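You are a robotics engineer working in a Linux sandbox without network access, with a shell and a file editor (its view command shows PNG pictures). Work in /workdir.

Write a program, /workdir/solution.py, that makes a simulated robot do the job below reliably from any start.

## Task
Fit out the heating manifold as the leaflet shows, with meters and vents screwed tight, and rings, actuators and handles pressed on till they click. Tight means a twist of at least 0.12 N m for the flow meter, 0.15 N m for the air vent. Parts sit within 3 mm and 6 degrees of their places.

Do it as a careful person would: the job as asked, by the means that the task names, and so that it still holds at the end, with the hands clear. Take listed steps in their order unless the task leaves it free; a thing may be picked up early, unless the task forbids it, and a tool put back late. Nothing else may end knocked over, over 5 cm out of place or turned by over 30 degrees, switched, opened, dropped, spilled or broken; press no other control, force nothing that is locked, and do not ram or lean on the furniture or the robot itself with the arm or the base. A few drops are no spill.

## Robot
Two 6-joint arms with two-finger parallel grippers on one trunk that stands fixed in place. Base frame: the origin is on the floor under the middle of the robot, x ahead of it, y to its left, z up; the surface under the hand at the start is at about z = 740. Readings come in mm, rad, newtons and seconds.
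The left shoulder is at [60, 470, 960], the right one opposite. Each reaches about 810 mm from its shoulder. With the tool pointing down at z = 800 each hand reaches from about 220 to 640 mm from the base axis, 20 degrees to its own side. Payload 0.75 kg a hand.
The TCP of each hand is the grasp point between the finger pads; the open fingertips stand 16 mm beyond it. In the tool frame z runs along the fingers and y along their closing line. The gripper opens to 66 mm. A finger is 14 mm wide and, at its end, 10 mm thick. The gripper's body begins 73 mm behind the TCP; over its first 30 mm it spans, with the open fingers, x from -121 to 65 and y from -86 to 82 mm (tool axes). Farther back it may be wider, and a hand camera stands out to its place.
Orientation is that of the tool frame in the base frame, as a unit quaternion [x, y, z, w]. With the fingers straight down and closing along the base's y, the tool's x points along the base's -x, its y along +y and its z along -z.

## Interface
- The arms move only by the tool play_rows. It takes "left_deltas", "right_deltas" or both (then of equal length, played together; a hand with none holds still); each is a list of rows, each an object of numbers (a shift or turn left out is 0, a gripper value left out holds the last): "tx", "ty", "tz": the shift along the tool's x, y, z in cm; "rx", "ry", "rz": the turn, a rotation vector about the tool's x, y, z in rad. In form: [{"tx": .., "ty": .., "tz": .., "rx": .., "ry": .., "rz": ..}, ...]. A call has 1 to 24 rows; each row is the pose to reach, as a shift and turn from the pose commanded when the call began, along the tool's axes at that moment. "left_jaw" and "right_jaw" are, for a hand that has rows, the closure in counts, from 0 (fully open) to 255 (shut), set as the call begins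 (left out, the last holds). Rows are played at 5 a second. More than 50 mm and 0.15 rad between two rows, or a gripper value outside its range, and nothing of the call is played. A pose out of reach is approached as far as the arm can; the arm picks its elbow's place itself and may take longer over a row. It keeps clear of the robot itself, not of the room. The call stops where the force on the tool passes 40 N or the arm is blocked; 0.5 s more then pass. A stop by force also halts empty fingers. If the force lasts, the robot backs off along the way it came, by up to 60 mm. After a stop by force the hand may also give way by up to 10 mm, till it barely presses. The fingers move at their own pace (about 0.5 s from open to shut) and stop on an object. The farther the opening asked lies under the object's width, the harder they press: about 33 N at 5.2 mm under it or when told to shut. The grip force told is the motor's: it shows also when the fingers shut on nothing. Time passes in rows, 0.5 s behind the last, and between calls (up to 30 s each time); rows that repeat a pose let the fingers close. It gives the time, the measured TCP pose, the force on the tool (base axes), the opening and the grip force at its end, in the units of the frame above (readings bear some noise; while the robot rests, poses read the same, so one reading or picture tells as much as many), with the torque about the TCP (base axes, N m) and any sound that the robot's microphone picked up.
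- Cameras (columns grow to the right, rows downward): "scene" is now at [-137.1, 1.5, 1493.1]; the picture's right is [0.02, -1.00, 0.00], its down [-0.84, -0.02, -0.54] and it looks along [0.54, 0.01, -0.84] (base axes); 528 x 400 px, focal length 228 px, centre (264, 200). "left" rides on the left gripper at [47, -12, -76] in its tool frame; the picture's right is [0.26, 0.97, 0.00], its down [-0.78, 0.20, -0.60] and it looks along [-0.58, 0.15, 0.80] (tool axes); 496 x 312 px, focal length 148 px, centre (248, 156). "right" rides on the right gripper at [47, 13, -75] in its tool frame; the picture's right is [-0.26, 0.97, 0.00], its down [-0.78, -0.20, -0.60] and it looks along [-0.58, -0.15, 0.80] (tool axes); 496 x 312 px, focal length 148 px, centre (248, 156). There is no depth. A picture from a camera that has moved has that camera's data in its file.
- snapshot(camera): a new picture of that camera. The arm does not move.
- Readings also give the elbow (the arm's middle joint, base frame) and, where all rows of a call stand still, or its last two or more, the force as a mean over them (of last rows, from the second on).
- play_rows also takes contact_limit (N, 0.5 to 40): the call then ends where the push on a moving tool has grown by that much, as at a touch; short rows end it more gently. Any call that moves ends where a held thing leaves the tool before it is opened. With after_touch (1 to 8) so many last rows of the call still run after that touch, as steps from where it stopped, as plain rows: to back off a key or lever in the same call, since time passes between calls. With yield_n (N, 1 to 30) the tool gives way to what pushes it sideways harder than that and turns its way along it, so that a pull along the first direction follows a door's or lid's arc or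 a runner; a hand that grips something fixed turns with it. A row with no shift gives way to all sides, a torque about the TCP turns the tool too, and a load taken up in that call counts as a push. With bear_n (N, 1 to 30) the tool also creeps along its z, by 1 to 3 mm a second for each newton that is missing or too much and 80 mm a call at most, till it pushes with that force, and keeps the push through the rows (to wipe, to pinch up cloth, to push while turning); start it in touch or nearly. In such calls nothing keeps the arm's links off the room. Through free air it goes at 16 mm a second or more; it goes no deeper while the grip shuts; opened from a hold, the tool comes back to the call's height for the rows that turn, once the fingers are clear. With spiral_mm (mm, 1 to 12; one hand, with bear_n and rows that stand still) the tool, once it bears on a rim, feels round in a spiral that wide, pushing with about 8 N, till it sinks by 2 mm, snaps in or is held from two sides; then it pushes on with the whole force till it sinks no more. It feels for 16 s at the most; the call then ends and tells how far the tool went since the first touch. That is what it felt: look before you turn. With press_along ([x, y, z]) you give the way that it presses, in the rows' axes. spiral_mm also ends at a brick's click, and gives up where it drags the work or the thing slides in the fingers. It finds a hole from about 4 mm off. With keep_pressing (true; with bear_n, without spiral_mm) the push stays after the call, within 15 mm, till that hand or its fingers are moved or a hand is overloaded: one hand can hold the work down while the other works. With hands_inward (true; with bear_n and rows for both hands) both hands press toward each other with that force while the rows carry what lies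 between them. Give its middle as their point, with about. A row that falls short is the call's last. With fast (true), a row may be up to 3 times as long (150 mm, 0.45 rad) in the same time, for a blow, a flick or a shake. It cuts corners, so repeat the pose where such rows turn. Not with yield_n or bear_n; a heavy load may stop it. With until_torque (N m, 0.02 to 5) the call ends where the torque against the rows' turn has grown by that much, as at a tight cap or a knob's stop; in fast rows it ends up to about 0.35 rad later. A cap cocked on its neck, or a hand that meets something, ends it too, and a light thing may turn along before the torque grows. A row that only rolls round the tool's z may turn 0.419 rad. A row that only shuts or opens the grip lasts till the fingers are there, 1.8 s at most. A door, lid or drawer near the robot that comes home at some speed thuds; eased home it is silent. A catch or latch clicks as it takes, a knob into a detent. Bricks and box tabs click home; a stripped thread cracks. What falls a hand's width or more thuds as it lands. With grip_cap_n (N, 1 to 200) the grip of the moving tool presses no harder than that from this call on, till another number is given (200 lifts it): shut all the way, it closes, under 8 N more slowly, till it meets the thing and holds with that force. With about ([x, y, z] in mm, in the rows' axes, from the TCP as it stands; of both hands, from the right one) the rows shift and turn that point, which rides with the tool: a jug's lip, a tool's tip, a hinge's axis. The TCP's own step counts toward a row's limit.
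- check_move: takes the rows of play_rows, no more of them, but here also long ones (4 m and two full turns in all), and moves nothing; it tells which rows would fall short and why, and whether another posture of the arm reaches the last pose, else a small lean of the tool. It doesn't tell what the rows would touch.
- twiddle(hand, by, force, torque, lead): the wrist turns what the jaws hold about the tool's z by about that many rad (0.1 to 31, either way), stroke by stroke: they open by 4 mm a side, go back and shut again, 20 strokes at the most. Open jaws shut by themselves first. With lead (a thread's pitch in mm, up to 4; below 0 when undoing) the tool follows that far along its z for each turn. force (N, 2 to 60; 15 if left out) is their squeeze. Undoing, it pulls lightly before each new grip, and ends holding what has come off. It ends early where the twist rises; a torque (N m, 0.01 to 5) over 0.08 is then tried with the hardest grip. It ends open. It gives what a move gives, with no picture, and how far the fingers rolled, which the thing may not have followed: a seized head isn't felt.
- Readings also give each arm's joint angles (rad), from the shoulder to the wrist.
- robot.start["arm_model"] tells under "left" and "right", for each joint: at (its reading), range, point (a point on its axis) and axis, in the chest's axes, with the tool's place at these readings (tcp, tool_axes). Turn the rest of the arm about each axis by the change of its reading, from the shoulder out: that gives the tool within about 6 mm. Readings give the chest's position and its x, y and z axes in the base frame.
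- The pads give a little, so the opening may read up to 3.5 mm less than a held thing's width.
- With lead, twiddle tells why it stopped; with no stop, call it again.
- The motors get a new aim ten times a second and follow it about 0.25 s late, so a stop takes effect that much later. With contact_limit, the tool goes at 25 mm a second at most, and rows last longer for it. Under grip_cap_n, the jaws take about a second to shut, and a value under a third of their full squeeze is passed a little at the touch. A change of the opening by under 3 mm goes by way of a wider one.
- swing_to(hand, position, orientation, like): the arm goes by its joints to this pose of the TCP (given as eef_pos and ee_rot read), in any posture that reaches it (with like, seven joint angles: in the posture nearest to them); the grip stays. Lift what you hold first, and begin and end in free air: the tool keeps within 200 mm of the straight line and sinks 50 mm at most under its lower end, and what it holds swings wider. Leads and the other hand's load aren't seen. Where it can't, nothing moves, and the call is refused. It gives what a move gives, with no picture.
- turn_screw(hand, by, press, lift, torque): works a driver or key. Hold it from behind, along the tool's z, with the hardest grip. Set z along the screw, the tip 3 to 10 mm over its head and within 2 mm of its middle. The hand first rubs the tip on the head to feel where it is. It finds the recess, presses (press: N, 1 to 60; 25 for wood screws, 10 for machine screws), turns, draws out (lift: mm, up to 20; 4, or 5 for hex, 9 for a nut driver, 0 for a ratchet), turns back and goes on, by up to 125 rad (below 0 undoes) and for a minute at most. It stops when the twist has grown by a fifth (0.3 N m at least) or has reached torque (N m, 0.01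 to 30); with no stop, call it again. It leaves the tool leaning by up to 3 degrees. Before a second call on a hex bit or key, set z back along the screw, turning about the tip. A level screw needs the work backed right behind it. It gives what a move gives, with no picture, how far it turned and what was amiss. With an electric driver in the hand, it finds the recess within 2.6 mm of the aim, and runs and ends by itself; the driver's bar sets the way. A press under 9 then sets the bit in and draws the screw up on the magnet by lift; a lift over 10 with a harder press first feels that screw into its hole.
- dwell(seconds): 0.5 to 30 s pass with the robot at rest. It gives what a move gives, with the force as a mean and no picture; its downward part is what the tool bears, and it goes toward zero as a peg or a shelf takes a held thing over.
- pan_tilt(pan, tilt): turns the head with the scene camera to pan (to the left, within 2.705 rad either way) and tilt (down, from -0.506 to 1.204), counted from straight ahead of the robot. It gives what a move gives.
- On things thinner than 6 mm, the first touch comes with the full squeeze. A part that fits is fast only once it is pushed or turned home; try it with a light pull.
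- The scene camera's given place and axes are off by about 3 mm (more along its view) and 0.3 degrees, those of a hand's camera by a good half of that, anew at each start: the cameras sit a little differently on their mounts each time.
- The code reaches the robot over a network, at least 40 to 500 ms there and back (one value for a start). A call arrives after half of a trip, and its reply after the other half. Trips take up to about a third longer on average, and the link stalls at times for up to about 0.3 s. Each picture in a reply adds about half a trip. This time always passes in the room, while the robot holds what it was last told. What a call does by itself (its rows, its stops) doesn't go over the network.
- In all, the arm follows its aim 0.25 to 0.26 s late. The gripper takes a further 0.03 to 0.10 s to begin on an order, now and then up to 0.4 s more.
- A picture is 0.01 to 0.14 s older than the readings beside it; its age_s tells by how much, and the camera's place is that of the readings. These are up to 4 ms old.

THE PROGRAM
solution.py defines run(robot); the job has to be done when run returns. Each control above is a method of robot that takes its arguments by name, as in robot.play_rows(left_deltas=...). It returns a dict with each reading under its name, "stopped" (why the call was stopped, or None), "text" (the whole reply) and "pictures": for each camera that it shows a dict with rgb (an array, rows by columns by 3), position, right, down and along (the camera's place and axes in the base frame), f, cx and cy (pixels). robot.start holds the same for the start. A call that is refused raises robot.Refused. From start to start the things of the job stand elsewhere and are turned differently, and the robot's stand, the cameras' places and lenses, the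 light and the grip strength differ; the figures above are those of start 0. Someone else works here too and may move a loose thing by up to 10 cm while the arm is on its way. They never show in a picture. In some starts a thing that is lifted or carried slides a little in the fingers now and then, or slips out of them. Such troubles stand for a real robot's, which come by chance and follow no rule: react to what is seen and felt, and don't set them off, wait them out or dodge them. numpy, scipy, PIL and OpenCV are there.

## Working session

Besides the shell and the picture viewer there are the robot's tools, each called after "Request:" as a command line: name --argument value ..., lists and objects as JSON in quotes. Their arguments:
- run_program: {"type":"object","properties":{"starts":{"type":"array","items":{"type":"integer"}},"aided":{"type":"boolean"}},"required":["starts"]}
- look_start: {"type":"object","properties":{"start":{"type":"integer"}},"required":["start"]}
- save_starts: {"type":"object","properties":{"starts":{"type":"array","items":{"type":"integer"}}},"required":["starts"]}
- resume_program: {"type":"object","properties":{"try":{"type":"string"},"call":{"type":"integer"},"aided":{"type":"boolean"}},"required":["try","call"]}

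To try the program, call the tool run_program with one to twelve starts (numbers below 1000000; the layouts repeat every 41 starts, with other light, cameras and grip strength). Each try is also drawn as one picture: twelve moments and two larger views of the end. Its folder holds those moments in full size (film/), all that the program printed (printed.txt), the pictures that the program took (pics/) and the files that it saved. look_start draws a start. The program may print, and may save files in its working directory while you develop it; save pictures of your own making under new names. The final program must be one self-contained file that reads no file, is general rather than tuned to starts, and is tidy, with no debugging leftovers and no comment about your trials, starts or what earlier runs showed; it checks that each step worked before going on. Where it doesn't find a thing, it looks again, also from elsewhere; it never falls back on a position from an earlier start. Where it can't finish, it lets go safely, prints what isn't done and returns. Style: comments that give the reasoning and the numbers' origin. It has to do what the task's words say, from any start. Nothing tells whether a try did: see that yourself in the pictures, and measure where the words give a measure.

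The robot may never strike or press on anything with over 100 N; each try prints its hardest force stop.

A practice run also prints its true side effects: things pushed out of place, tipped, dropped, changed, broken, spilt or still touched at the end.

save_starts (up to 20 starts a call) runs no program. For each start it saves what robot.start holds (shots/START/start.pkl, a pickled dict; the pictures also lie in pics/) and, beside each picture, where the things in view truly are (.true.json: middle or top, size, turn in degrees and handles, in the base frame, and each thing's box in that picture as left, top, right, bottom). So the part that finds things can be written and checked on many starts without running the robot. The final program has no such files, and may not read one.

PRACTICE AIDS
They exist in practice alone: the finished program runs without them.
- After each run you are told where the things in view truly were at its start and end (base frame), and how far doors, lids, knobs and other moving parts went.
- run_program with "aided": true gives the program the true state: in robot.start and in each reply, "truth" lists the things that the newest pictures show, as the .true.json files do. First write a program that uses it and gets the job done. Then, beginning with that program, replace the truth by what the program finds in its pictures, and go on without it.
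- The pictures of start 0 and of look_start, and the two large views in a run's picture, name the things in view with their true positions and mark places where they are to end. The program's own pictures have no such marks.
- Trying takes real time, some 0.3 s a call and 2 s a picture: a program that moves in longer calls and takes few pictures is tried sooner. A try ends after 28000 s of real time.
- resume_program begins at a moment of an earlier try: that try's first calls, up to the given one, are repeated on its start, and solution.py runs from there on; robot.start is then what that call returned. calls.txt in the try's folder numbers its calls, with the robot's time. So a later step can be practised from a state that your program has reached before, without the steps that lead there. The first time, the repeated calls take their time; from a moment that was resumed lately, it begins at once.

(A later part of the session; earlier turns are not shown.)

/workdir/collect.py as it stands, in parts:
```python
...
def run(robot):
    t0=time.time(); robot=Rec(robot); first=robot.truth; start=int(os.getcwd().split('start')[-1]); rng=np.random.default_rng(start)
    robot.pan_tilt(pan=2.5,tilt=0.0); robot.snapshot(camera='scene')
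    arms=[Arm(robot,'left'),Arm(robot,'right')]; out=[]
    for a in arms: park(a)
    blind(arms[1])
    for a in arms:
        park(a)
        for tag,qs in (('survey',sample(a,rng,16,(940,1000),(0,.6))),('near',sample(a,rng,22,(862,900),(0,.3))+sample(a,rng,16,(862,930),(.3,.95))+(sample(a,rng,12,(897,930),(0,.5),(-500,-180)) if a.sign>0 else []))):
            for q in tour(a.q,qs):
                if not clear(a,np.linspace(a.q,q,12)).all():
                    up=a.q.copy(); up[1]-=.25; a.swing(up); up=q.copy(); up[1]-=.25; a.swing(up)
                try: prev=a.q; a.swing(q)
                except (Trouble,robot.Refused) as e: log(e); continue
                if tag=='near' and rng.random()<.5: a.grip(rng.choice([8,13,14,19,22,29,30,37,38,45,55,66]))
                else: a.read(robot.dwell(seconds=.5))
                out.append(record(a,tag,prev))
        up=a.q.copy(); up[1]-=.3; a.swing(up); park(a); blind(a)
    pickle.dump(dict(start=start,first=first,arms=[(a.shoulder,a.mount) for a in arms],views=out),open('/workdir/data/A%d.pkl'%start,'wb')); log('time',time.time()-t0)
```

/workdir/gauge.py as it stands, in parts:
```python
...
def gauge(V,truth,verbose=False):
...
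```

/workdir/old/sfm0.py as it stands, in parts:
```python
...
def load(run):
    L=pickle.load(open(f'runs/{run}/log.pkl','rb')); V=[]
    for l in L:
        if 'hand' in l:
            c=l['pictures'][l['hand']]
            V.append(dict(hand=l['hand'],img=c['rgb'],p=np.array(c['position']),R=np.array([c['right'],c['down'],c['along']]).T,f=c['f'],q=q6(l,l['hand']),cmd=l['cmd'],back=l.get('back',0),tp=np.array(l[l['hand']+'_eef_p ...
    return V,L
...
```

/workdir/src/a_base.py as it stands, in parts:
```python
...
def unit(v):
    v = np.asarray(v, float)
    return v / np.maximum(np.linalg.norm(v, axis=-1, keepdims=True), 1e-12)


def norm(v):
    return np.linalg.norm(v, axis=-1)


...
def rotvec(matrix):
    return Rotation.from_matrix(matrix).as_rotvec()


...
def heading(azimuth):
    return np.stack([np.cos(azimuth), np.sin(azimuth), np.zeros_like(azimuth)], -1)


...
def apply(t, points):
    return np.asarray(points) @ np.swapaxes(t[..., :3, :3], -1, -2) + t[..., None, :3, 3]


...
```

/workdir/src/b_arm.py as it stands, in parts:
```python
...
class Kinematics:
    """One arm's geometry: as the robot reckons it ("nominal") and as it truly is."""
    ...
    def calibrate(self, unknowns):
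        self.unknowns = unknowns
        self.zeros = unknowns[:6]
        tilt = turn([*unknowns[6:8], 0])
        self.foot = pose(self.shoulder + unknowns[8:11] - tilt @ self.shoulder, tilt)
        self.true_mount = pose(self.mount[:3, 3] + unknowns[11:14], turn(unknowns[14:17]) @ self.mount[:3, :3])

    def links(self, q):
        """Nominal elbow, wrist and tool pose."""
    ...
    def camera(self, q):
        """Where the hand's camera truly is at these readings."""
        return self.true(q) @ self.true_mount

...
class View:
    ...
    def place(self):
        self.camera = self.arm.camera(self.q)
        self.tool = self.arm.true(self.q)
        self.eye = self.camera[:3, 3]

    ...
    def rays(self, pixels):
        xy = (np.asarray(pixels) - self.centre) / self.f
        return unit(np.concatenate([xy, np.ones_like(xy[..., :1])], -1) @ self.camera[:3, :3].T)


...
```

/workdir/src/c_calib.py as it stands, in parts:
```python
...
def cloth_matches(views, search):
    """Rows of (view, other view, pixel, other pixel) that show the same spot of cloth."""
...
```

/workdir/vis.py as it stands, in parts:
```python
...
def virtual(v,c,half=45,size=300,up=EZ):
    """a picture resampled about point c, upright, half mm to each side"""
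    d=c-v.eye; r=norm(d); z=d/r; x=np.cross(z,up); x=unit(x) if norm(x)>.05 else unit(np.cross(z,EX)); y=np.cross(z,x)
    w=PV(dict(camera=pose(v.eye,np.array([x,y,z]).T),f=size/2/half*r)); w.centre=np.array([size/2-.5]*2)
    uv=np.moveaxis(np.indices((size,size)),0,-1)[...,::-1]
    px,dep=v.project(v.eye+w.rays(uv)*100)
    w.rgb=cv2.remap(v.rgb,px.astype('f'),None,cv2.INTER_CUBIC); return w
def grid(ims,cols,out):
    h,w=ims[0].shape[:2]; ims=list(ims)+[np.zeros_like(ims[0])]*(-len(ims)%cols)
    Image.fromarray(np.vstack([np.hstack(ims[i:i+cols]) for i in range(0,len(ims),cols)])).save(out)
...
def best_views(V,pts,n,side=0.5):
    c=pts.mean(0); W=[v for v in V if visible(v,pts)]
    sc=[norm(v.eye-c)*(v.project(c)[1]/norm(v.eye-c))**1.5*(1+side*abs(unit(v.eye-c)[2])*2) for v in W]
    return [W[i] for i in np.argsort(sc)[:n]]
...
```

```bash
cd /workdir; cat runs/018_start10*/log.txt | cut -c1-200; du -sh data runs; cat > dataA.py <<'E'
from dev import *
class DV(View):
    def __init__(s,d,arms):
        s.__dict__.update(d); s.arm=arms[d['side']=='right']; s.centre=np.array([247.5,155.5]); s.place()
    @property
    def rgb(s):
        if '_rgb' not in s.__dict__: s._rgb=cv2.imdecode(s.png,1)
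        return s._rgb
def loadA(start):
    D=pickle.load(open('/workdir/data/A%d.pkl'%start,'rb')); arms=[Kinematics(s,*a) for s,a in zip(('left','right'),D['arms'])]
    V=[DV(d,arms) for d in D['views']]; things=[]
    for t in D['first']+[t for v in V for t in v.truth]:
        if not any(t['name']==u['name'] and norm(np.subtract(t['centre'],u['centre']))<6 for u in things): things.append(t)
    return arms,V,things
E
python - <<'E'
from dataA import *
for s in range(100,106):
    arms,V,T=loadA(s); b=[t for t in T if t['name']=='manifold kit board'][0]; c=np.array(b['centre'])
    print(s,len(V),'parts',sum(t['name'].split()[-1] in('insert','thermometer','cap','meter','ring','actuator','vent','handle') for t in T),'board',b['centre'],b['yaw'],b['size'])
    print('   ',[(t['name'][:14],(t['centre']-c)[:2].astype(int).tolist(),t['yaw']) for t in sorted(T,key=lambda t:t['name']) if t['name'] in('heating manifold','manifold leaflet','clip pack','olive pack','brown site box')])
print([(t['name'],(t['centre']-c).tolist(),t.get('size'),t.get('yaw')) for t in T if 'board' in t['name'] or 'leaflet' in t['name']])
E
```

```text
time 492.8286921977997
time 410.6889793872833
time 400.6620361804962
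time 456.7481589317322
time 536.3289477825165
time 530.8203344345093
159M	data
805M	runs
100 120 parts 20 board [402.0, 95.0, 758.0] -90.0 [340.0, 265.0, 37.0]
    [('brown site box', [-48, 635], -90.0), ('clip pack', [-40, 345], -86.0), ('heating manifo', [0, -405], -90.0), ('manifold leafl', [271, -280], -95.0), ('olive pack', [70, 345], -86.0)]
101 120 parts 20 board [402.0, 95.0, 758.0] -90.0 [340.0, 265.0, 37.0]
    [('brown site box', [-48, 635], -90.0), ('clip pack', [-40, 345], -86.0), ('heating manifo', [0, -405], -90.0), ('manifold leafl', [296, -278], -89.0), ('olive pack', [70, 345], -86.0)]
102 120 parts 20 board [452.0, 45.0, 758.0] -90.0 [340.0, 265.0, 37.0]
    [('brown site box', [-48, 635], -90.0), ('clip pack', [-40, 345], -86.0), ('heating manifo', [0, -405], -90.0), ('manifold leafl', [306, -230], -93.0), ('olive pack', [70, 345], -86.0)]
103 120 parts 20 board [502.0, 145.0, 758.0] -90.0 [340.0, 265.0, 37.0]
    [('brown site box', [-48, 635], -90.0), ('clip pack', [-40, 345], -86.0), ('heating manifo', [0, -405], -90.0), ('manifold leafl', [265, -193], -91.0), ('olive pack', [70, 345], -86.0)]
104 120 parts 20 board [452.0, 95.0, 758.0] -90.0 [340.0, 265.0, 37.0]
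    [('brown site box', [-48, 635], -90.0), ('clip pack', [-40, 345], -86.0), ('heating manifo', [0, -405], -90.0), ('manifold leafl', [284, -180], -97.0), ('olive pack', [70, 345], -86.0)]
105 120 parts 20 board [452.0, 145.0, 758.0] -90.0 [340.0, 265.0, 37.0]
    [('brown site box', [-48, 635], -90.0), ('clip pack', [-40, 345], -86.0), ('heating manifo', [0, -405], -90.0), ('manifold leafl', [254, -227], -90.0), ('olive pack', [70, 345], -86.0)]
[('manifold kit board', [0.0, 0.0, 0.0], [340.0, 265.0, 37.0], -90.0), ('manifold leaflet', [254.0, -227.0, 115.0], [420.0, 193.0, 265.0], -90.0)]
```

```bash
cd /workdir; cat > t8.py <<'E'
from dataA import *
for s in range(100,106):
    arms,V,T=loadA(s); S=[v for v in V if v.tag=='survey']; r=calibrate(arms,S); u0=[a.unknowns.copy() for a in arms]
    for v in V: v.place()
    m=cloth_matches(V,7); print(s,r,len(m),flush=True)
    pickle.dump((u0,m),open('data/M%d.pkl'%s,'wb'))
E
time python t8.py; cat > t9.py <<'E'
from dataA import *
def torques(a,q): return a.sag(q)/np.where(SAG>0,SAG,1)
def study(s,terms):
    arms,V,T=loadA(s); u0,m=pickle.load(open('data/M%d.pkl'%s,'rb')); m=m[::len(m)//9000+1]
    q=np.array([v.q for v in V]); own=np.array([v.side=='right' for v in V]); idx=m[:,:2].astype(int)
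    tau=np.array([torques(v.arm,v.q) for v in V]); dr=np.tanh((q-np.array([v.prev for v in V]))/.02)
    xy=(m[:,2:].reshape(-1,2,2)-V[0].centre)/np.array([v.f for v in V])[idx][...,None]; rays=np.concatenate([xy,np.ones_like(xy[...,:1])],-1)[...,None]
    feats={'flex':(tau,.01),'dir':(dr,.004),'gain':(q-q.mean(0),.01),'sgn':(np.tanh(tau/.05),.005),'sin':(np.sin(q),.01),'cos':(np.cos(q),.01)}
    n=17+6*len([t for t in terms if t in feats])+(4 if 'len' in terms else 0)+(1 if 'f' in terms else 0)
    def cams(x):
        C=np.empty((len(V),4,4)); F=np.ones(len(V))
        for k,a in enumerate(arms):
            p=x[k*n:(k+1)*n]; a.calibrate(p[:17]*CALIBRATION_SPREAD); w=own==k; qq=q[w].copy(); j=17
            for t in terms:
                if t in feats: qq=qq+feats[t][0][w]*feats[t][1]*p[j:j+6]; j+=6
            C[w]=a.camera(qq)
            if 'len' in terms:
                e,wr,t=a.links(qq+a.zeros); C[w,:3,3]+=unit(e-a.shoulder)*p[j]+unit(wr-e)*p[j+1]+np.cross(unit(wr-e),heading(a.sign*qq[:,0]+np.pi/2))*p[j+2]+heading(a.sign*qq[:,0]+np.pi/2)*p[j+3]; j+=4
            if 'f' in terms: F[w]=1+.005*p[j]
        return C,F
    def misses(x):
        C,F=cams(x); r=rays.copy(); r[...,:2,0]*=F[idx][...,None]; eye,ray=C[idx,:3,3],(C[idx,:3,:3]@r)[...,0]; spot=eye[...,:2]+ray[...,:2]*(TABLE_Z-eye[...,2:])/ray[...,2:]
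        return spot[:,0]-spot[:,1]
    x=np.zeros(2*n); x[:17]=u0[0]/CALIBRATION_SPREAD; x[n:n+17]=u0[1]/CALIBRATION_SPREAD; e0=np.median(norm(misses(x))); C0=cams(x)[0]
    for it in range(4):
        w=.3/.7/np.sqrt(1+(norm(misses(x))/.7)**2)[:,None]**2
        x=least_squares(lambda x:np.concatenate([(misses(x)*w).ravel(),x]),x,max_nfev=2).x
    e=norm(misses(x)); print(s,terms,'before %.3f after %.3f p90 %.2f'%(e0,np.median(e),np.percentile(e,90)))
    for k in range(2):
        j=17; o=''
        for t in terms:
            if t in feats: o+=' %s %s'%(t,(x[k*n+j:k*n+j+6]*feats[t][1]*1e3).round(1)); j+=6
        if terms: print('    ',o,x[k*n+j:(k+1)*n].round(1))
if __name__=='__main__':
  for s in (100,101,102):
    for terms in ([],['flex'],['flex','dir'],['flex','gain','len','f']): study(s,terms)
E
time python t9.py
```

```text
100 (3726, 0.40769425977766827) 18226
101 (2959, 0.4669648709208467) 16396
102 (2734, 0.34728863488174255) 21532
103 (2978, 0.4033738627450251) 16680
104 (3601, 0.37670954482043373) 19013
105 (3163, 0.38236064775783235) 18132
100 [] before 0.555 after 0.528 p90 1.38
100 ['flex'] before 0.555 after 0.521 p90 1.36
      flex [ 0.  -0.2 -0.1  0.9  0.7 -0. ] []
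      flex [ 0.  -0.1  0.4  0.  -0.1  0. ] []
100 ['flex', 'dir'] before 0.555 after 0.496 p90 1.33
      flex [-0.  -0.2 -0.3  1.5  0.3 -0. ] dir [ 0.1 -0.1  0.1  0.1 -0.1 -0. ] []
      flex [-0.  -0.1  0.4 -0.2  0.2  0. ] dir [ 0.   0.1  0.  -0.1  0.2  0.1] []
100 ['flex', 'gain', 'len', 'f'] before 0.555 after 0.493 p90 1.30
      flex [-0.  -0.5  0.8  0.6  0.8  0. ] gain [ 0.3  3.4  1.2 -0.6  0.3  0. ] [-0.7 -0.4  0.2  0.4 -0. ]
      flex [-0.  -0.7  0.6 -2.1  0.7 -0. ] gain [-1.   1.5 -1.3 -1.7 -0.5 -0. ] [-0.7 -0.3  0.   0.2 -0. ]
101 [] before 0.508 after 0.478 p90 1.46
101 ['flex'] before 0.508 after 0.468 p90 1.46
      flex [ 0.   0.   0.2 -0.3  0.2 -0. ] []
      flex [-0.   0.2  0.2 -1.9 -1.4  0. ] []
101 ['flex', 'dir'] before 0.508 after 0.463 p90 1.46
      flex [-0.   0.   0.1 -0.1 -0.   0. ] dir [ 0.1  0.1  0.1  0.1 -0.1 -0. ] []
      flex [-0.   0.1  0.1 -1.9 -1.5 -0. ] dir [-0.  -0.1 -0.   0.  -0.1 -0.1] []
101 ['flex', 'gain', 'len', 'f'] before 0.508 after 0.455 p90 1.46
      flex [ 0.   0.1  0.2 -2.8 -0.2 -0. ] gain [ 0.5 -0.3 -0.1 -1.5 -0.4  0.1] [-0.1  0.  -0.  -0.2  0.1]
      flex [-0.   0.5  0.2 -1.1 -1.3  0. ] gain [ 0.2 -1.9  0.   0.3  0.1 -0.1] [ 0.1  0.1 -0.3  0.3 -0.2]
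102 [] before 0.507 after 0.452 p90 1.15
102 ['flex'] before 0.507 after 0.443 p90 1.15
      flex [ 0.   0.1 -0.1 -1.3 -1.3  0. ] []
      flex [-0.   0.2 -0.4  0.7 -0.7  0. ] []
102 ['flex', 'dir'] before 0.507 after 0.434 p90 1.15
      flex [-0.   0.1 -0.1 -1.7 -1.3  0. ] dir [-0.1 -0.  -0.  -0.1  0.  -0. ] []
      flex [ 0.   0.2 -0.5  0.5 -0.7  0. ] dir [ 0.2 -0.  -0.1  0.1 -0.1  0.1] []
102 ['flex', 'gain', 'len', 'f'] before 0.507 after 0.427 p90 1.13
      flex [-0.  -0.1 -0.2 -0.7 -1.7  0. ] gain [ 0.1  0.1 -1.1  0.4 -0.6 -0.1] [-0.4 -0.4 -0.3 -0.4  0. ]
      flex [-0.  -0.3  0.3  1.3 -0.1 -0. ] gain [-0.8  2.9  0.4  0.1  0.2  0. ] [-0.6 -0.2 -0.   0.2 -0.2]
real	1m44.441s
user	1m52.920s
sys	0m1.724s

real	0m16.660s
user	0m28.429s
sys	0m0.756s
```

```bash
cd /workdir; cat >> dataA.py <<'E'
def loadC(s):
    arms,V,T=loadA(s); f='/workdir/data/C%d.pkl'%s
    if not os.path.exists(f):
        S=[v for v in V if v.tag=='survey']; calibrate(arms,S+[v for v in V if v.tag=='near'][::3])
        for v in V: v.place()
        from gauge import gauge
        pickle.dump(([a.unknowns for a in arms],gauge(V,T)),open(f,'wb'))
    u,G=pickle.load(open(f,'rb'))
    for a,x in zip(arms,u): a.calibrate(x)
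    for v in V: v.place()
    return arms,V,T,G
E
cat > t10.py <<'E'
from dataA import *
from vis import *
ims={'valve insert':[],'handle':[],'tilt':[]}; plans=[]
for s in range(100,106):
    arms,V,T,G=loadC(s); print(s,G[:2,3],rotvec(G[:3,:3])[2]/DEG)
    for t in T:
        if 'tilt' not in t: continue
        c=apply(G,[t['centre']])[0]; k='tilt' if t['tilt']>50 else 'handle' if 'handle' in t['name'] else t['name']
        if k in ims:
            for v in best_views(V,c+np.array([[20,0,0],[-20,0,0],[0,20,0],[0,-20,0]]),3 if k=='tilt' else 1,side=1.5): ims[k].append((norm(v.eye-c)*(1+(k!='tilt')*2*unit(v.eye-c)[2]),virtual(v,c,30 if k!='tilt' else 40,240).rgb,t['tilt']))
    b=apply(G,[[t for t in T if t['name']=='manifold kit board'][0]['centre']])[0]; b[2]=777
    from t5 import med
    plans.append(med(b,-G[:3,1],G[:3,0],(-190,190),(-150,150),1.6,[v for v in V if v.tag=='near' and norm(v.eye[:2]-b[:2])<230]))
o=[x[1] for x in sorted(ims['valve insert'],key=lambda x:x[0])[:7]]+[x[1] for x in sorted(ims['handle'],key=lambda x:x[0])[:7]]+[x[1] for x in ims['tilt'][:14]]
grid(o,7,'v/a.png'); grid(plans,3,'v/b.png'); pickle.dump(plans,open('plans.pkl','wb'))
E
time python t10.py
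```

```text
100 [0.92 0.44] 0.45636517264634296
101 [0.58 8.72] -0.897583052332967
102 [ 3.52 -5.47] 0.7779000321122743
103 [-1.84 -1.22] -0.518341042351752
104 [ 5.1  -3.54] 0.36896318066349504
105 [ 3.45 -4.02] 0.31893547072639256
real	1m35.992s
user	1m44.601s
sys	0m2.229s
```

View /workdir/v/a.png

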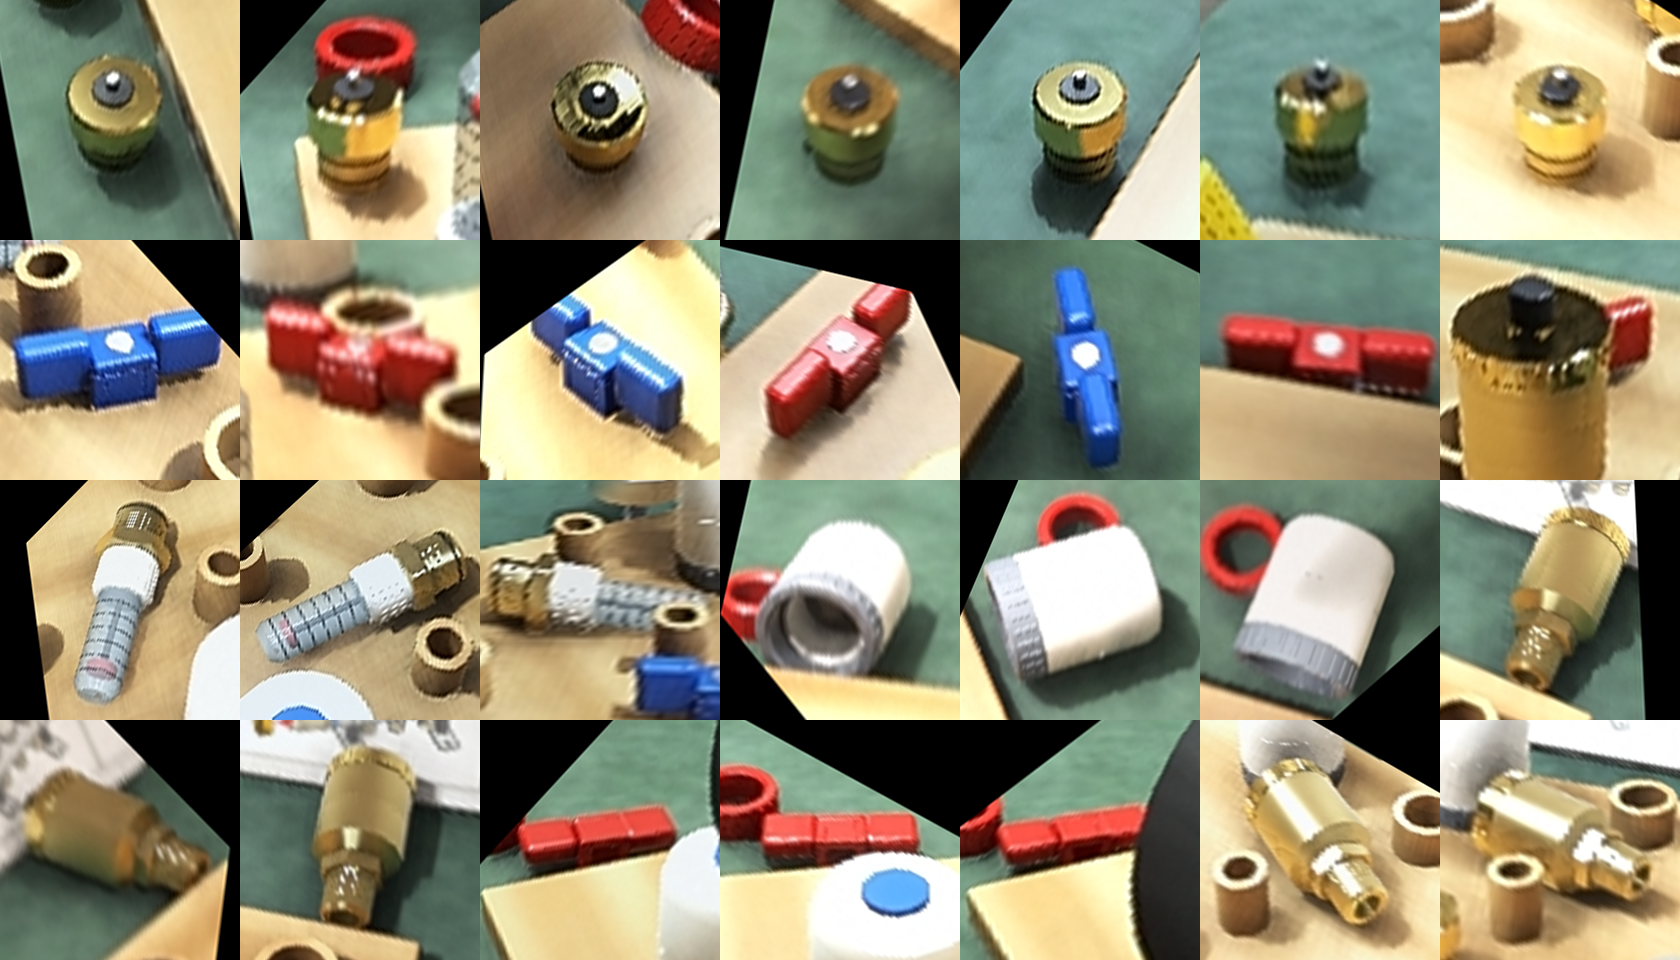

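View /workdir/v/b.png

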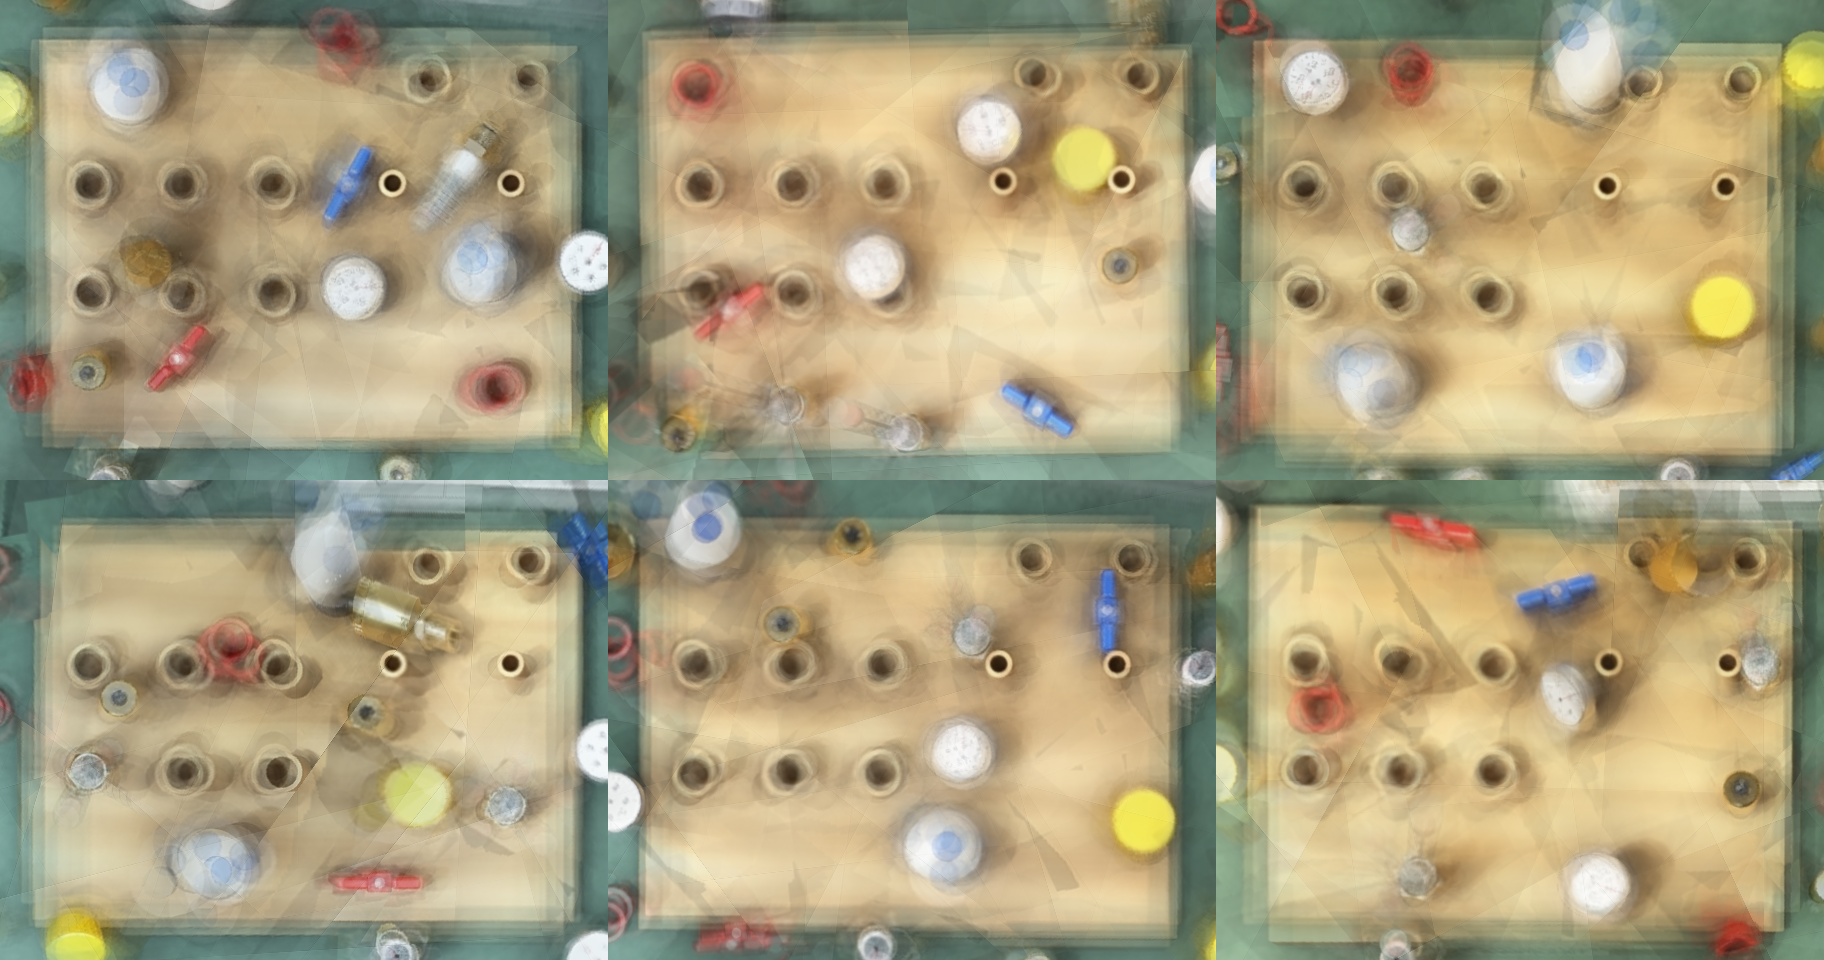

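```bash
cd /workdir; ls; ls data runs | head -80; wc -l src/*.py *.py; cat src/a_base.py src/b_arm.py
```

```text
F0.pkl
G0.pkl
__pycache__
collect.py
data
dataA.py
dev.py
ex.py
gauge.py
mont.py
old
pics
plans.pkl
runs
shots
solution.py
src
start0
stats.py
t10.py
t4.py
t5.py
t6.py
t7.py
t8.py
t9.py
v
vis.py
data:
A100.pkl
A101.pkl
A102.pkl
A103.pkl
A104.pkl
A105.pkl
C100.pkl
C101.pkl
C102.pkl
C103.pkl
C104.pkl
C105.pkl
M100.pkl
M101.pkl
M102.pkl
M103.pkl
M104.pkl
M105.pkl

runs:
004_start0
005_start0
005_start1
005_start2
006_start0
006_start10
006_start11
007_start0
008_start0
009_start0
010_start0
011_start0
012_start0
013_start0
014_start0
015_start0
016_start0
017_start0
018_start100
018_start101
018_start102
018_start103
018_start104
018_start105
  108 src/a_base.py
  244 src/b_arm.py
   98 src/c_calib.py
   50 collect.py
   25 dataA.py
   51 dev.py
   81 ex.py
   40 gauge.py
   19 mont.py
    2 solution.py
   12 stats.py
   15 t10.py
    8 t4.py
   21 t5.py
   26 t6.py
   12 t7.py
    6 t8.py
   36 t9.py
   38 vis.py
  892 total
import base64
import zlib

import cv2
import numpy as np
from scipy.optimize import least_squares
from scipy.spatial.transform import Rotation

# Lengths are in mm, angles in rad, forces in N, all in the base frame.
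TABLE_Z = 740.0
EX, EY, EZ = np.eye(3)
DEG = np.pi / 180


class Trouble(Exception):
    """A step did not work out; whoever catches this looks again and tries anew."""


def note(*words):
    """Reports progress."""
    print(*words)


# ---------------------------------------------------------------- geometry

def unit(v):
    v = np.asarray(v, float)
    return v / np.maximum(np.linalg.norm(v, axis=-1, keepdims=True), 1e-12)


def norm(v):
    return np.linalg.norm(v, axis=-1)


def turn(rotvec):
    """Rotation matrices from rotation vectors."""
    return Rotation.from_rotvec(rotvec).as_matrix()


def rotvec(matrix):
    return Rotation.from_matrix(matrix).as_rotvec()


def angle(a, b):
    """The angle between two directions."""
    return np.arctan2(norm(np.cross(a, b)), np.sum(np.multiply(a, b), -1))


def swing(a, b):
    """The least rotation that takes direction a to direction b."""
    axis = np.cross(a, b)
    return turn(unit(axis if norm(axis) > 1e-9 else square_to(a)) * angle(a, b))


def square_to(a):
    """Some direction at right angles to a."""
    return unit(np.cross(a, EX if abs(a[0]) < 0.7 else EY))


def heading(azimuth):
    return np.stack([np.cos(azimuth), np.sin(azimuth), np.zeros_like(azimuth)], -1)


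def pose(position=0.0, rotation=np.eye(3)):
    """4 x 4 poses from positions and rotation matrices; either may be a stack."""
    position, rotation = np.asarray(position, float), np.asarray(rotation)
    t = np.zeros(np.broadcast_shapes(position.shape[:-1], rotation.shape[:-2]) + (4, 4))
    t[..., :3, :3], t[..., :3, 3], t[..., 3, 3] = rotation, position, 1
    return t


def inverse(t):
    back = np.swapaxes(t[..., :3, :3], -1, -2)
    return pose(-(back @ t[..., :3, 3:])[..., 0], back)


def apply(t, points):
    return np.asarray(points) @ np.swapaxes(t[..., :3, :3], -1, -2) + t[..., None, :3, 3]


def shifted(t, shift):
    return pose(t[..., :3, 3] + shift, t[..., :3, :3])


def tool_pose(position, along, closing):
    """The pose of a tool whose fingers point along one direction and close along the other."""
    z, y = np.broadcast_arrays(unit(along), closing)
    x = unit(np.cross(y, z))
    return pose(position, np.stack([x, np.cross(z, x), z], -1))


def pointing_down(position, yaw=0.0, lean=(0.0, 0.0)):
    """Fingers down, the hand's camera looking toward yaw; lean tips the fingers toward x and y."""
    t = tool_pose(position, -EZ, heading(yaw + np.pi / 2))
    return pose(position, turn([lean[1], -lean[0], 0]) @ t[:3, :3])


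def between(a, b, fractions):
    """Poses on the straight way from pose a to pose b."""
    s = np.asarray(fractions, float)[:, None]
    return pose(a[:3, 3] + s * (b[:3, 3] - a[:3, 3]),
                a[:3, :3] @ turn(s * rotvec(a[:3, :3].T @ b[:3, :3])))


def apart(a, b):
    """Distance and angle between poses."""
    trace = np.sum(a[..., :3, :3] * b[..., :3, :3], (-1, -2))
    return norm(a[..., :3, 3] - b[..., :3, 3]), np.arccos(np.clip((trace - 1) / 2, -1, 1))
from a_base import *  # DEV

# ---------------------------------------------------------------- the arms

# Link lengths, read off robot.start["arm_model"].
UPPER_ARM = np.array([60.0, 0.0, 300.0])
FOREARM = 300.0
WRIST_TO_TCP = 199.7
MOVING_JOINTS = [0, 1, 3, 4, 5, 6]     # the third of the seven readings is always 0
JOINT_LOW = np.array([-2.9, -1.7, 0.30, -2.9, -1.75, -2.95])
JOINT_HIGH = np.array([2.9, 1.19, 3.0, 2.9, 2.15, 2.95])

# Measured with free moves all over the table: a joint ends SAG rad per N m of gravity torque past
# its command, and STICTION rad short of it in the direction in which it last moved.
SAG = np.array([0.0, 3.2, 2.5, 15.0, 12.0, 0.0]) * 1e-3
STICTION = np.array([3.3, 12.0, 8.0, 3.0, 2.0, 6.0]) * 1e-3

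FULL_OPENING = 66.0

# Spread of an arm's unknowns from start to start: joint zeros (rad), tilt of its foot (rad),
# shift of its foot (mm), shift (mm) and turn (rad) of its camera on the mount.
CALIBRATION_SPREAD = np.array([0.02] * 3 + [0.035] * 3 + [0.01] * 2 + [1.5] * 3 + [1.5] * 3 + [0.004] * 3)


def spin(axis, angles):
    """Rotation matrices about the y axis (1) or the z axis (2)."""
    c, s = np.cos(angles), np.sin(angles)
    i, j = (2, 0) if axis == 1 else (0, 1)
    r = np.zeros(np.shape(angles) + (3, 3))
    r[..., axis, axis], r[..., i, i], r[..., j, j], r[..., j, i], r[..., i, j] = 1, c, c, s, -s
    return r


class Kinematics:
    """One arm's geometry: as the robot reckons it ("nominal") and as it truly is."""

    def __init__(self, side, shoulder, mount):
        self.sign = 1.0 if side == "right" else -1.0     # the left arm's roll joints are mirrored
        self.shoulder = np.asarray(shoulder, float)
        self.mount = mount                               # the camera's given pose in the tool frame
        self.calibrate(np.zeros(len(CALIBRATION_SPREAD)))

    def calibrate(self, unknowns):
        self.unknowns = unknowns
        self.zeros = unknowns[:6]
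        tilt = turn([*unknowns[6:8], 0])
        self.foot = pose(self.shoulder + unknowns[8:11] - tilt @ self.shoulder, tilt)
        self.true_mount = pose(self.mount[:3, 3] + unknowns[11:14], turn(unknowns[14:17]) @ self.mount[:3, :3])

    def links(self, q):
        """Nominal elbow, wrist and tool pose."""
        q = np.asarray(q)
        upper = spin(2, self.sign * q[..., 0]) @ spin(1, q[..., 1])
        elbow = self.shoulder + upper @ UPPER_ARM
        fore = upper @ spin(1, q[..., 2])
        wrist = elbow + FOREARM * fore[..., 2]
        tool = fore @ spin(2, self.sign * q[..., 3]) @ spin(1, q[..., 4]) @ spin(2, self.sign * q[..., 5])
        return elbow, wrist, pose(wrist + WRIST_TO_TCP * tool[..., 2], tool)

    def nominal(self, q):
        return self.links(q)[2]

    def nominal_joints(self, t):
        """Joint angles (elbow up, wrist bent down) for nominal poses; NaN out of reach."""
        w = t[..., :3, 3] - WRIST_TO_TCP * t[..., :3, 2] - self.shoulder
        upper, crook = norm(UPPER_ARM), np.arctan2(UPPER_ARM[0], UPPER_ARM[2])
        cosine = (np.sum(w * w, -1) - upper ** 2 - FOREARM ** 2) / (2 * upper * FOREARM)
        bend = np.arccos(np.where(np.abs(cosine) <= 1, cosine, np.nan))
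        waist = np.arctan2(w[..., 1], w[..., 0])
        shoulder = (np.arctan2(norm(w[..., :2]), w[..., 2]) - crook
                    - np.arctan2(FOREARM * np.sin(bend), upper + FOREARM * np.cos(bend)))
        m = np.swapaxes(spin(2, waist) @ spin(1, shoulder + bend + crook), -1, -2) @ t[..., :3, :3]
        return np.stack([self.sign * waist, shoulder, bend + crook,
                         self.sign * np.arctan2(m[..., 1, 2], m[..., 0, 2]),
                         np.arccos(np.clip(m[..., 2, 2], -1, 1)),
                         self.sign * np.arctan2(m[..., 2, 1], -m[..., 2, 0])], -1)

    def true(self, q):
        """Where the tool truly is at these readings."""
        return self.foot @ self.nominal(q + self.zeros)

    def joints(self, t):
        """The readings at which the tool truly has these poses."""
        return self.nominal_joints(inverse(self.foot) @ t) - self.zeros

    def reaches(self, t):
        """Whether poses lie in the joints' ranges, away from the wrist's straight (singular) posture."""
        q = self.joints(t)
        return np.all((q >= JOINT_LOW) & (q <= JOINT_HIGH), -1) & (q[..., 4] > 0.25)

    def camera(self, q):
        """Where the hand's camera truly is at these readings."""
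        return self.true(q) @ self.true_mount

    def sharpen(self, q, t, angle_spread=6e-4):
        """Joint readings are coarse (steps of 1.5 mrad); the nominal pose t read with them (to 0.1 mm) refines them."""
        poses = self.nominal(q + np.vstack([np.zeros(6), 1e-5 * np.eye(6)]))
        misses = np.hstack([(poses[:, :3, 3] - t[:3, 3]) / 0.1, rotvec(poses[:, :3, :3] @ t[:3, :3].T) / angle_spread])
        slope = (misses[1:] - misses[0]) / 1e-5
        return q - np.linalg.solve(slope @ slope.T + np.eye(6) / 6e-4 ** 2, slope @ misses[0])

    def sag(self, q):
        """How far gravity pulls the joints past their commands (link masses of about 0.8, 0.5, 0.9 kg)."""
        elbow, wrist, tool = self.links(q)
        hand = wrist + 80 * tool[..., :3, 2]
        upper, fore = self.shoulder + 0.7 * (elbow - self.shoulder), elbow + 0.43 * (wrist - elbow)
        pitch = heading(self.sign * np.asarray(q)[..., 0] + np.pi / 2)
        roll = unit(wrist - elbow)

        def torque(axis, pivot, *masses):
            return sum(np.sum(np.cross(at - pivot, -9.81e-3 * kg * EZ) * axis, -1) for kg, at in masses)

        shoulder = torque(pitch, self.shoulder, (0.8, upper), (0.5, fore), (0.9, hand))
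        return SAG * np.stack([0 * shoulder, shoulder, torque(pitch, elbow, (0.5, fore), (0.9, hand)),
                               torque(self.sign * roll, wrist, (0.9, hand)),
                               torque(unit(np.cross(roll, tool[..., :3, 2])), wrist, (0.9, hand)), 0 * shoulder], -1)


def given_camera(picture):
    axes = np.array([picture["right"], picture["down"], picture["along"]]).T
    return pose(picture["position"], Rotation.from_matrix(axes).as_matrix())


def given_tool(reply, side):
    return pose(reply[side + "_eef_pos"], Rotation.from_quat(reply[side + "_ee_rot"]).as_matrix())


class View:
    """A hand camera's picture with the readings that place it."""

    def __init__(self, arm, picture):
        self.arm, self.opening = arm, arm.opening
        self.rgb = np.asarray(picture["rgb"])
        self.f = picture["f"]
        self.centre = np.array([picture["cx"], picture["cy"]]) - 0.5     # pixel centres lie at whole numbers
        self.q = arm.sharpen(arm.q, given_camera(picture) @ inverse(arm.mount), 1e-4)
        self.place()

    def place(self):
        self.camera = self.arm.camera(self.q)
        self.tool = self.arm.true(self.q)
        self.eye = self.camera[:3, 3]

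    def project(self, points):
        """Pixels and depths of points."""
        local = (np.asarray(points) - self.eye) @ self.camera[:3, :3]
        depth = local[..., 2]
        return local[..., :2] / np.maximum(depth, 1e-3)[..., None] * self.f + self.centre, depth

    def rays(self, pixels):
        xy = (np.asarray(pixels) - self.centre) / self.f
        return unit(np.concatenate([xy, np.ones_like(xy[..., :1])], -1) @ self.camera[:3, :3].T)


class Arm(Kinematics):
    """Moves one arm to true poses, making up for its sag and friction."""

    def __init__(self, robot, side):
        chest = np.array(robot.start["chest position"]).round()
        super().__init__(side, chest + robot.start["arm_model"][side]["point"][1],
                         inverse(given_tool(robot.start, side)) @ given_camera(robot.start["pictures"][side]))
        self.robot, self.side = robot, side
        self.jaw = 0
        self.read(robot.start)
        self.forget_command()

    def read(self, reply):
        self.reply = reply
        self.opening = reply[self.side + "_width"]
        self.squeeze = reply[self.side + "_finger_force"]
        self.force = np.array(reply[self.side + "_ft_force"])
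        self.moment = np.array(reply[self.side + "_moment"])
        self.q = self.sharpen(np.array(reply[self.side + "_joint angles"])[MOVING_JOINTS], given_tool(reply, self.side))
        return reply

    @property
    def tool(self):
        return self.true(self.q)

    def forget_command(self):
        """After a stop the command is unknown; take the one that would hold the arm where it is."""
        self.command = self.q - self.sag(self.q)
        self.command_known = False

    def look(self):
        return View(self, self.robot.snapshot(camera=self.side)["pictures"][self.side])

    def swing(self, q):
        """Goes by the joints, in free air. This is the only absolute order, so it also fixes the command."""
        command = q - self.sag(q) + STICTION * np.tanh((q - self.q) / 0.01)
        t = self.nominal(command)
        self.read(self.robot.swing_to(hand=self.side, position=t[:3, 3].tolist(),
                                      orientation=Rotation.from_matrix(t[:3, :3]).as_quat().tolist(),
                                      like=np.insert(command, 2, 0).tolist()))
        self.command, self.command_known = command, True
        if self.reply["stopped"]:
            self.forget_command()
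            raise Trouble("a swing was stopped: %s" % self.reply["stopped"])

    def rows(self, commands, **options):
        """Plays joint commands as one call."""
        distance, rotation = apart(self.nominal(self.command), self.nominal(commands[0]))
        count = int(max(distance / 40, rotation / 0.12)) + 1     # the lead for friction lengthens the first row
        commands = np.vstack([np.linspace(self.command, commands[0], count + 1)[1:], commands[1:]])
        steps = inverse(self.nominal(self.command)) @ self.nominal(commands)
        rows = [dict(zip(("tx", "ty", "tz", "rx", "ry", "rz"), (*(t[:3, 3] / 10).tolist(), *rotvec(t[:3, :3]).tolist())))
                for t in steps]
        self.read(self.robot.play_rows(**{self.side + "_deltas": rows, self.side + "_jaw": self.jaw}, **options))
        self.command = commands[-1]
        if self.reply["stopped"] or "bear_n" in options:
            self.forget_command()
        return self.reply

    def follow(self, path, **options):
        """Takes the joints through a path of readings; returns why it was stopped, or None."""
        if not self.command_known:
            self.swing(self.q)
        path = np.asarray(path)
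        lead = STICTION * np.tanh(np.diff(np.vstack([self.q, path]), axis=0) / 0.001)
        commands = path - self.sag(path) + lead
        # 20 rows of 0.13 rad keep a call's whole turn under half a turn.
        for first in range(0, len(commands), 20):
            if self.rows(commands[first:first + 20], **options)["stopped"]:
                return self.reply["stopped"]
        return None

    def line(self, goal, step=25.0):
        """Joint readings on the straight way to a pose, at most step mm and 0.1 rad apart."""
        distance, rotation = apart(self.tool, goal)
        count = max(1, int(np.ceil(max(distance / step, rotation / 0.1))))
        return self.joints(between(self.tool, goal, np.arange(1, count + 1) / count))

    def move(self, goal, step=25.0, **options):
        path = self.line(goal, step)
        if np.isnan(path).any():
            raise Trouble("a pose is out of reach")
        return self.follow(path, **options)

    def stay(self, count=1, **options):
        return self.rows(np.tile(self.command, (count, 1)), **options)

    def grip(self, opening, **options):
        self.jaw = int(round(np.clip(255 * (1 - opening / FULL_OPENING), 0, 255)))
        self.stay(**options)
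```

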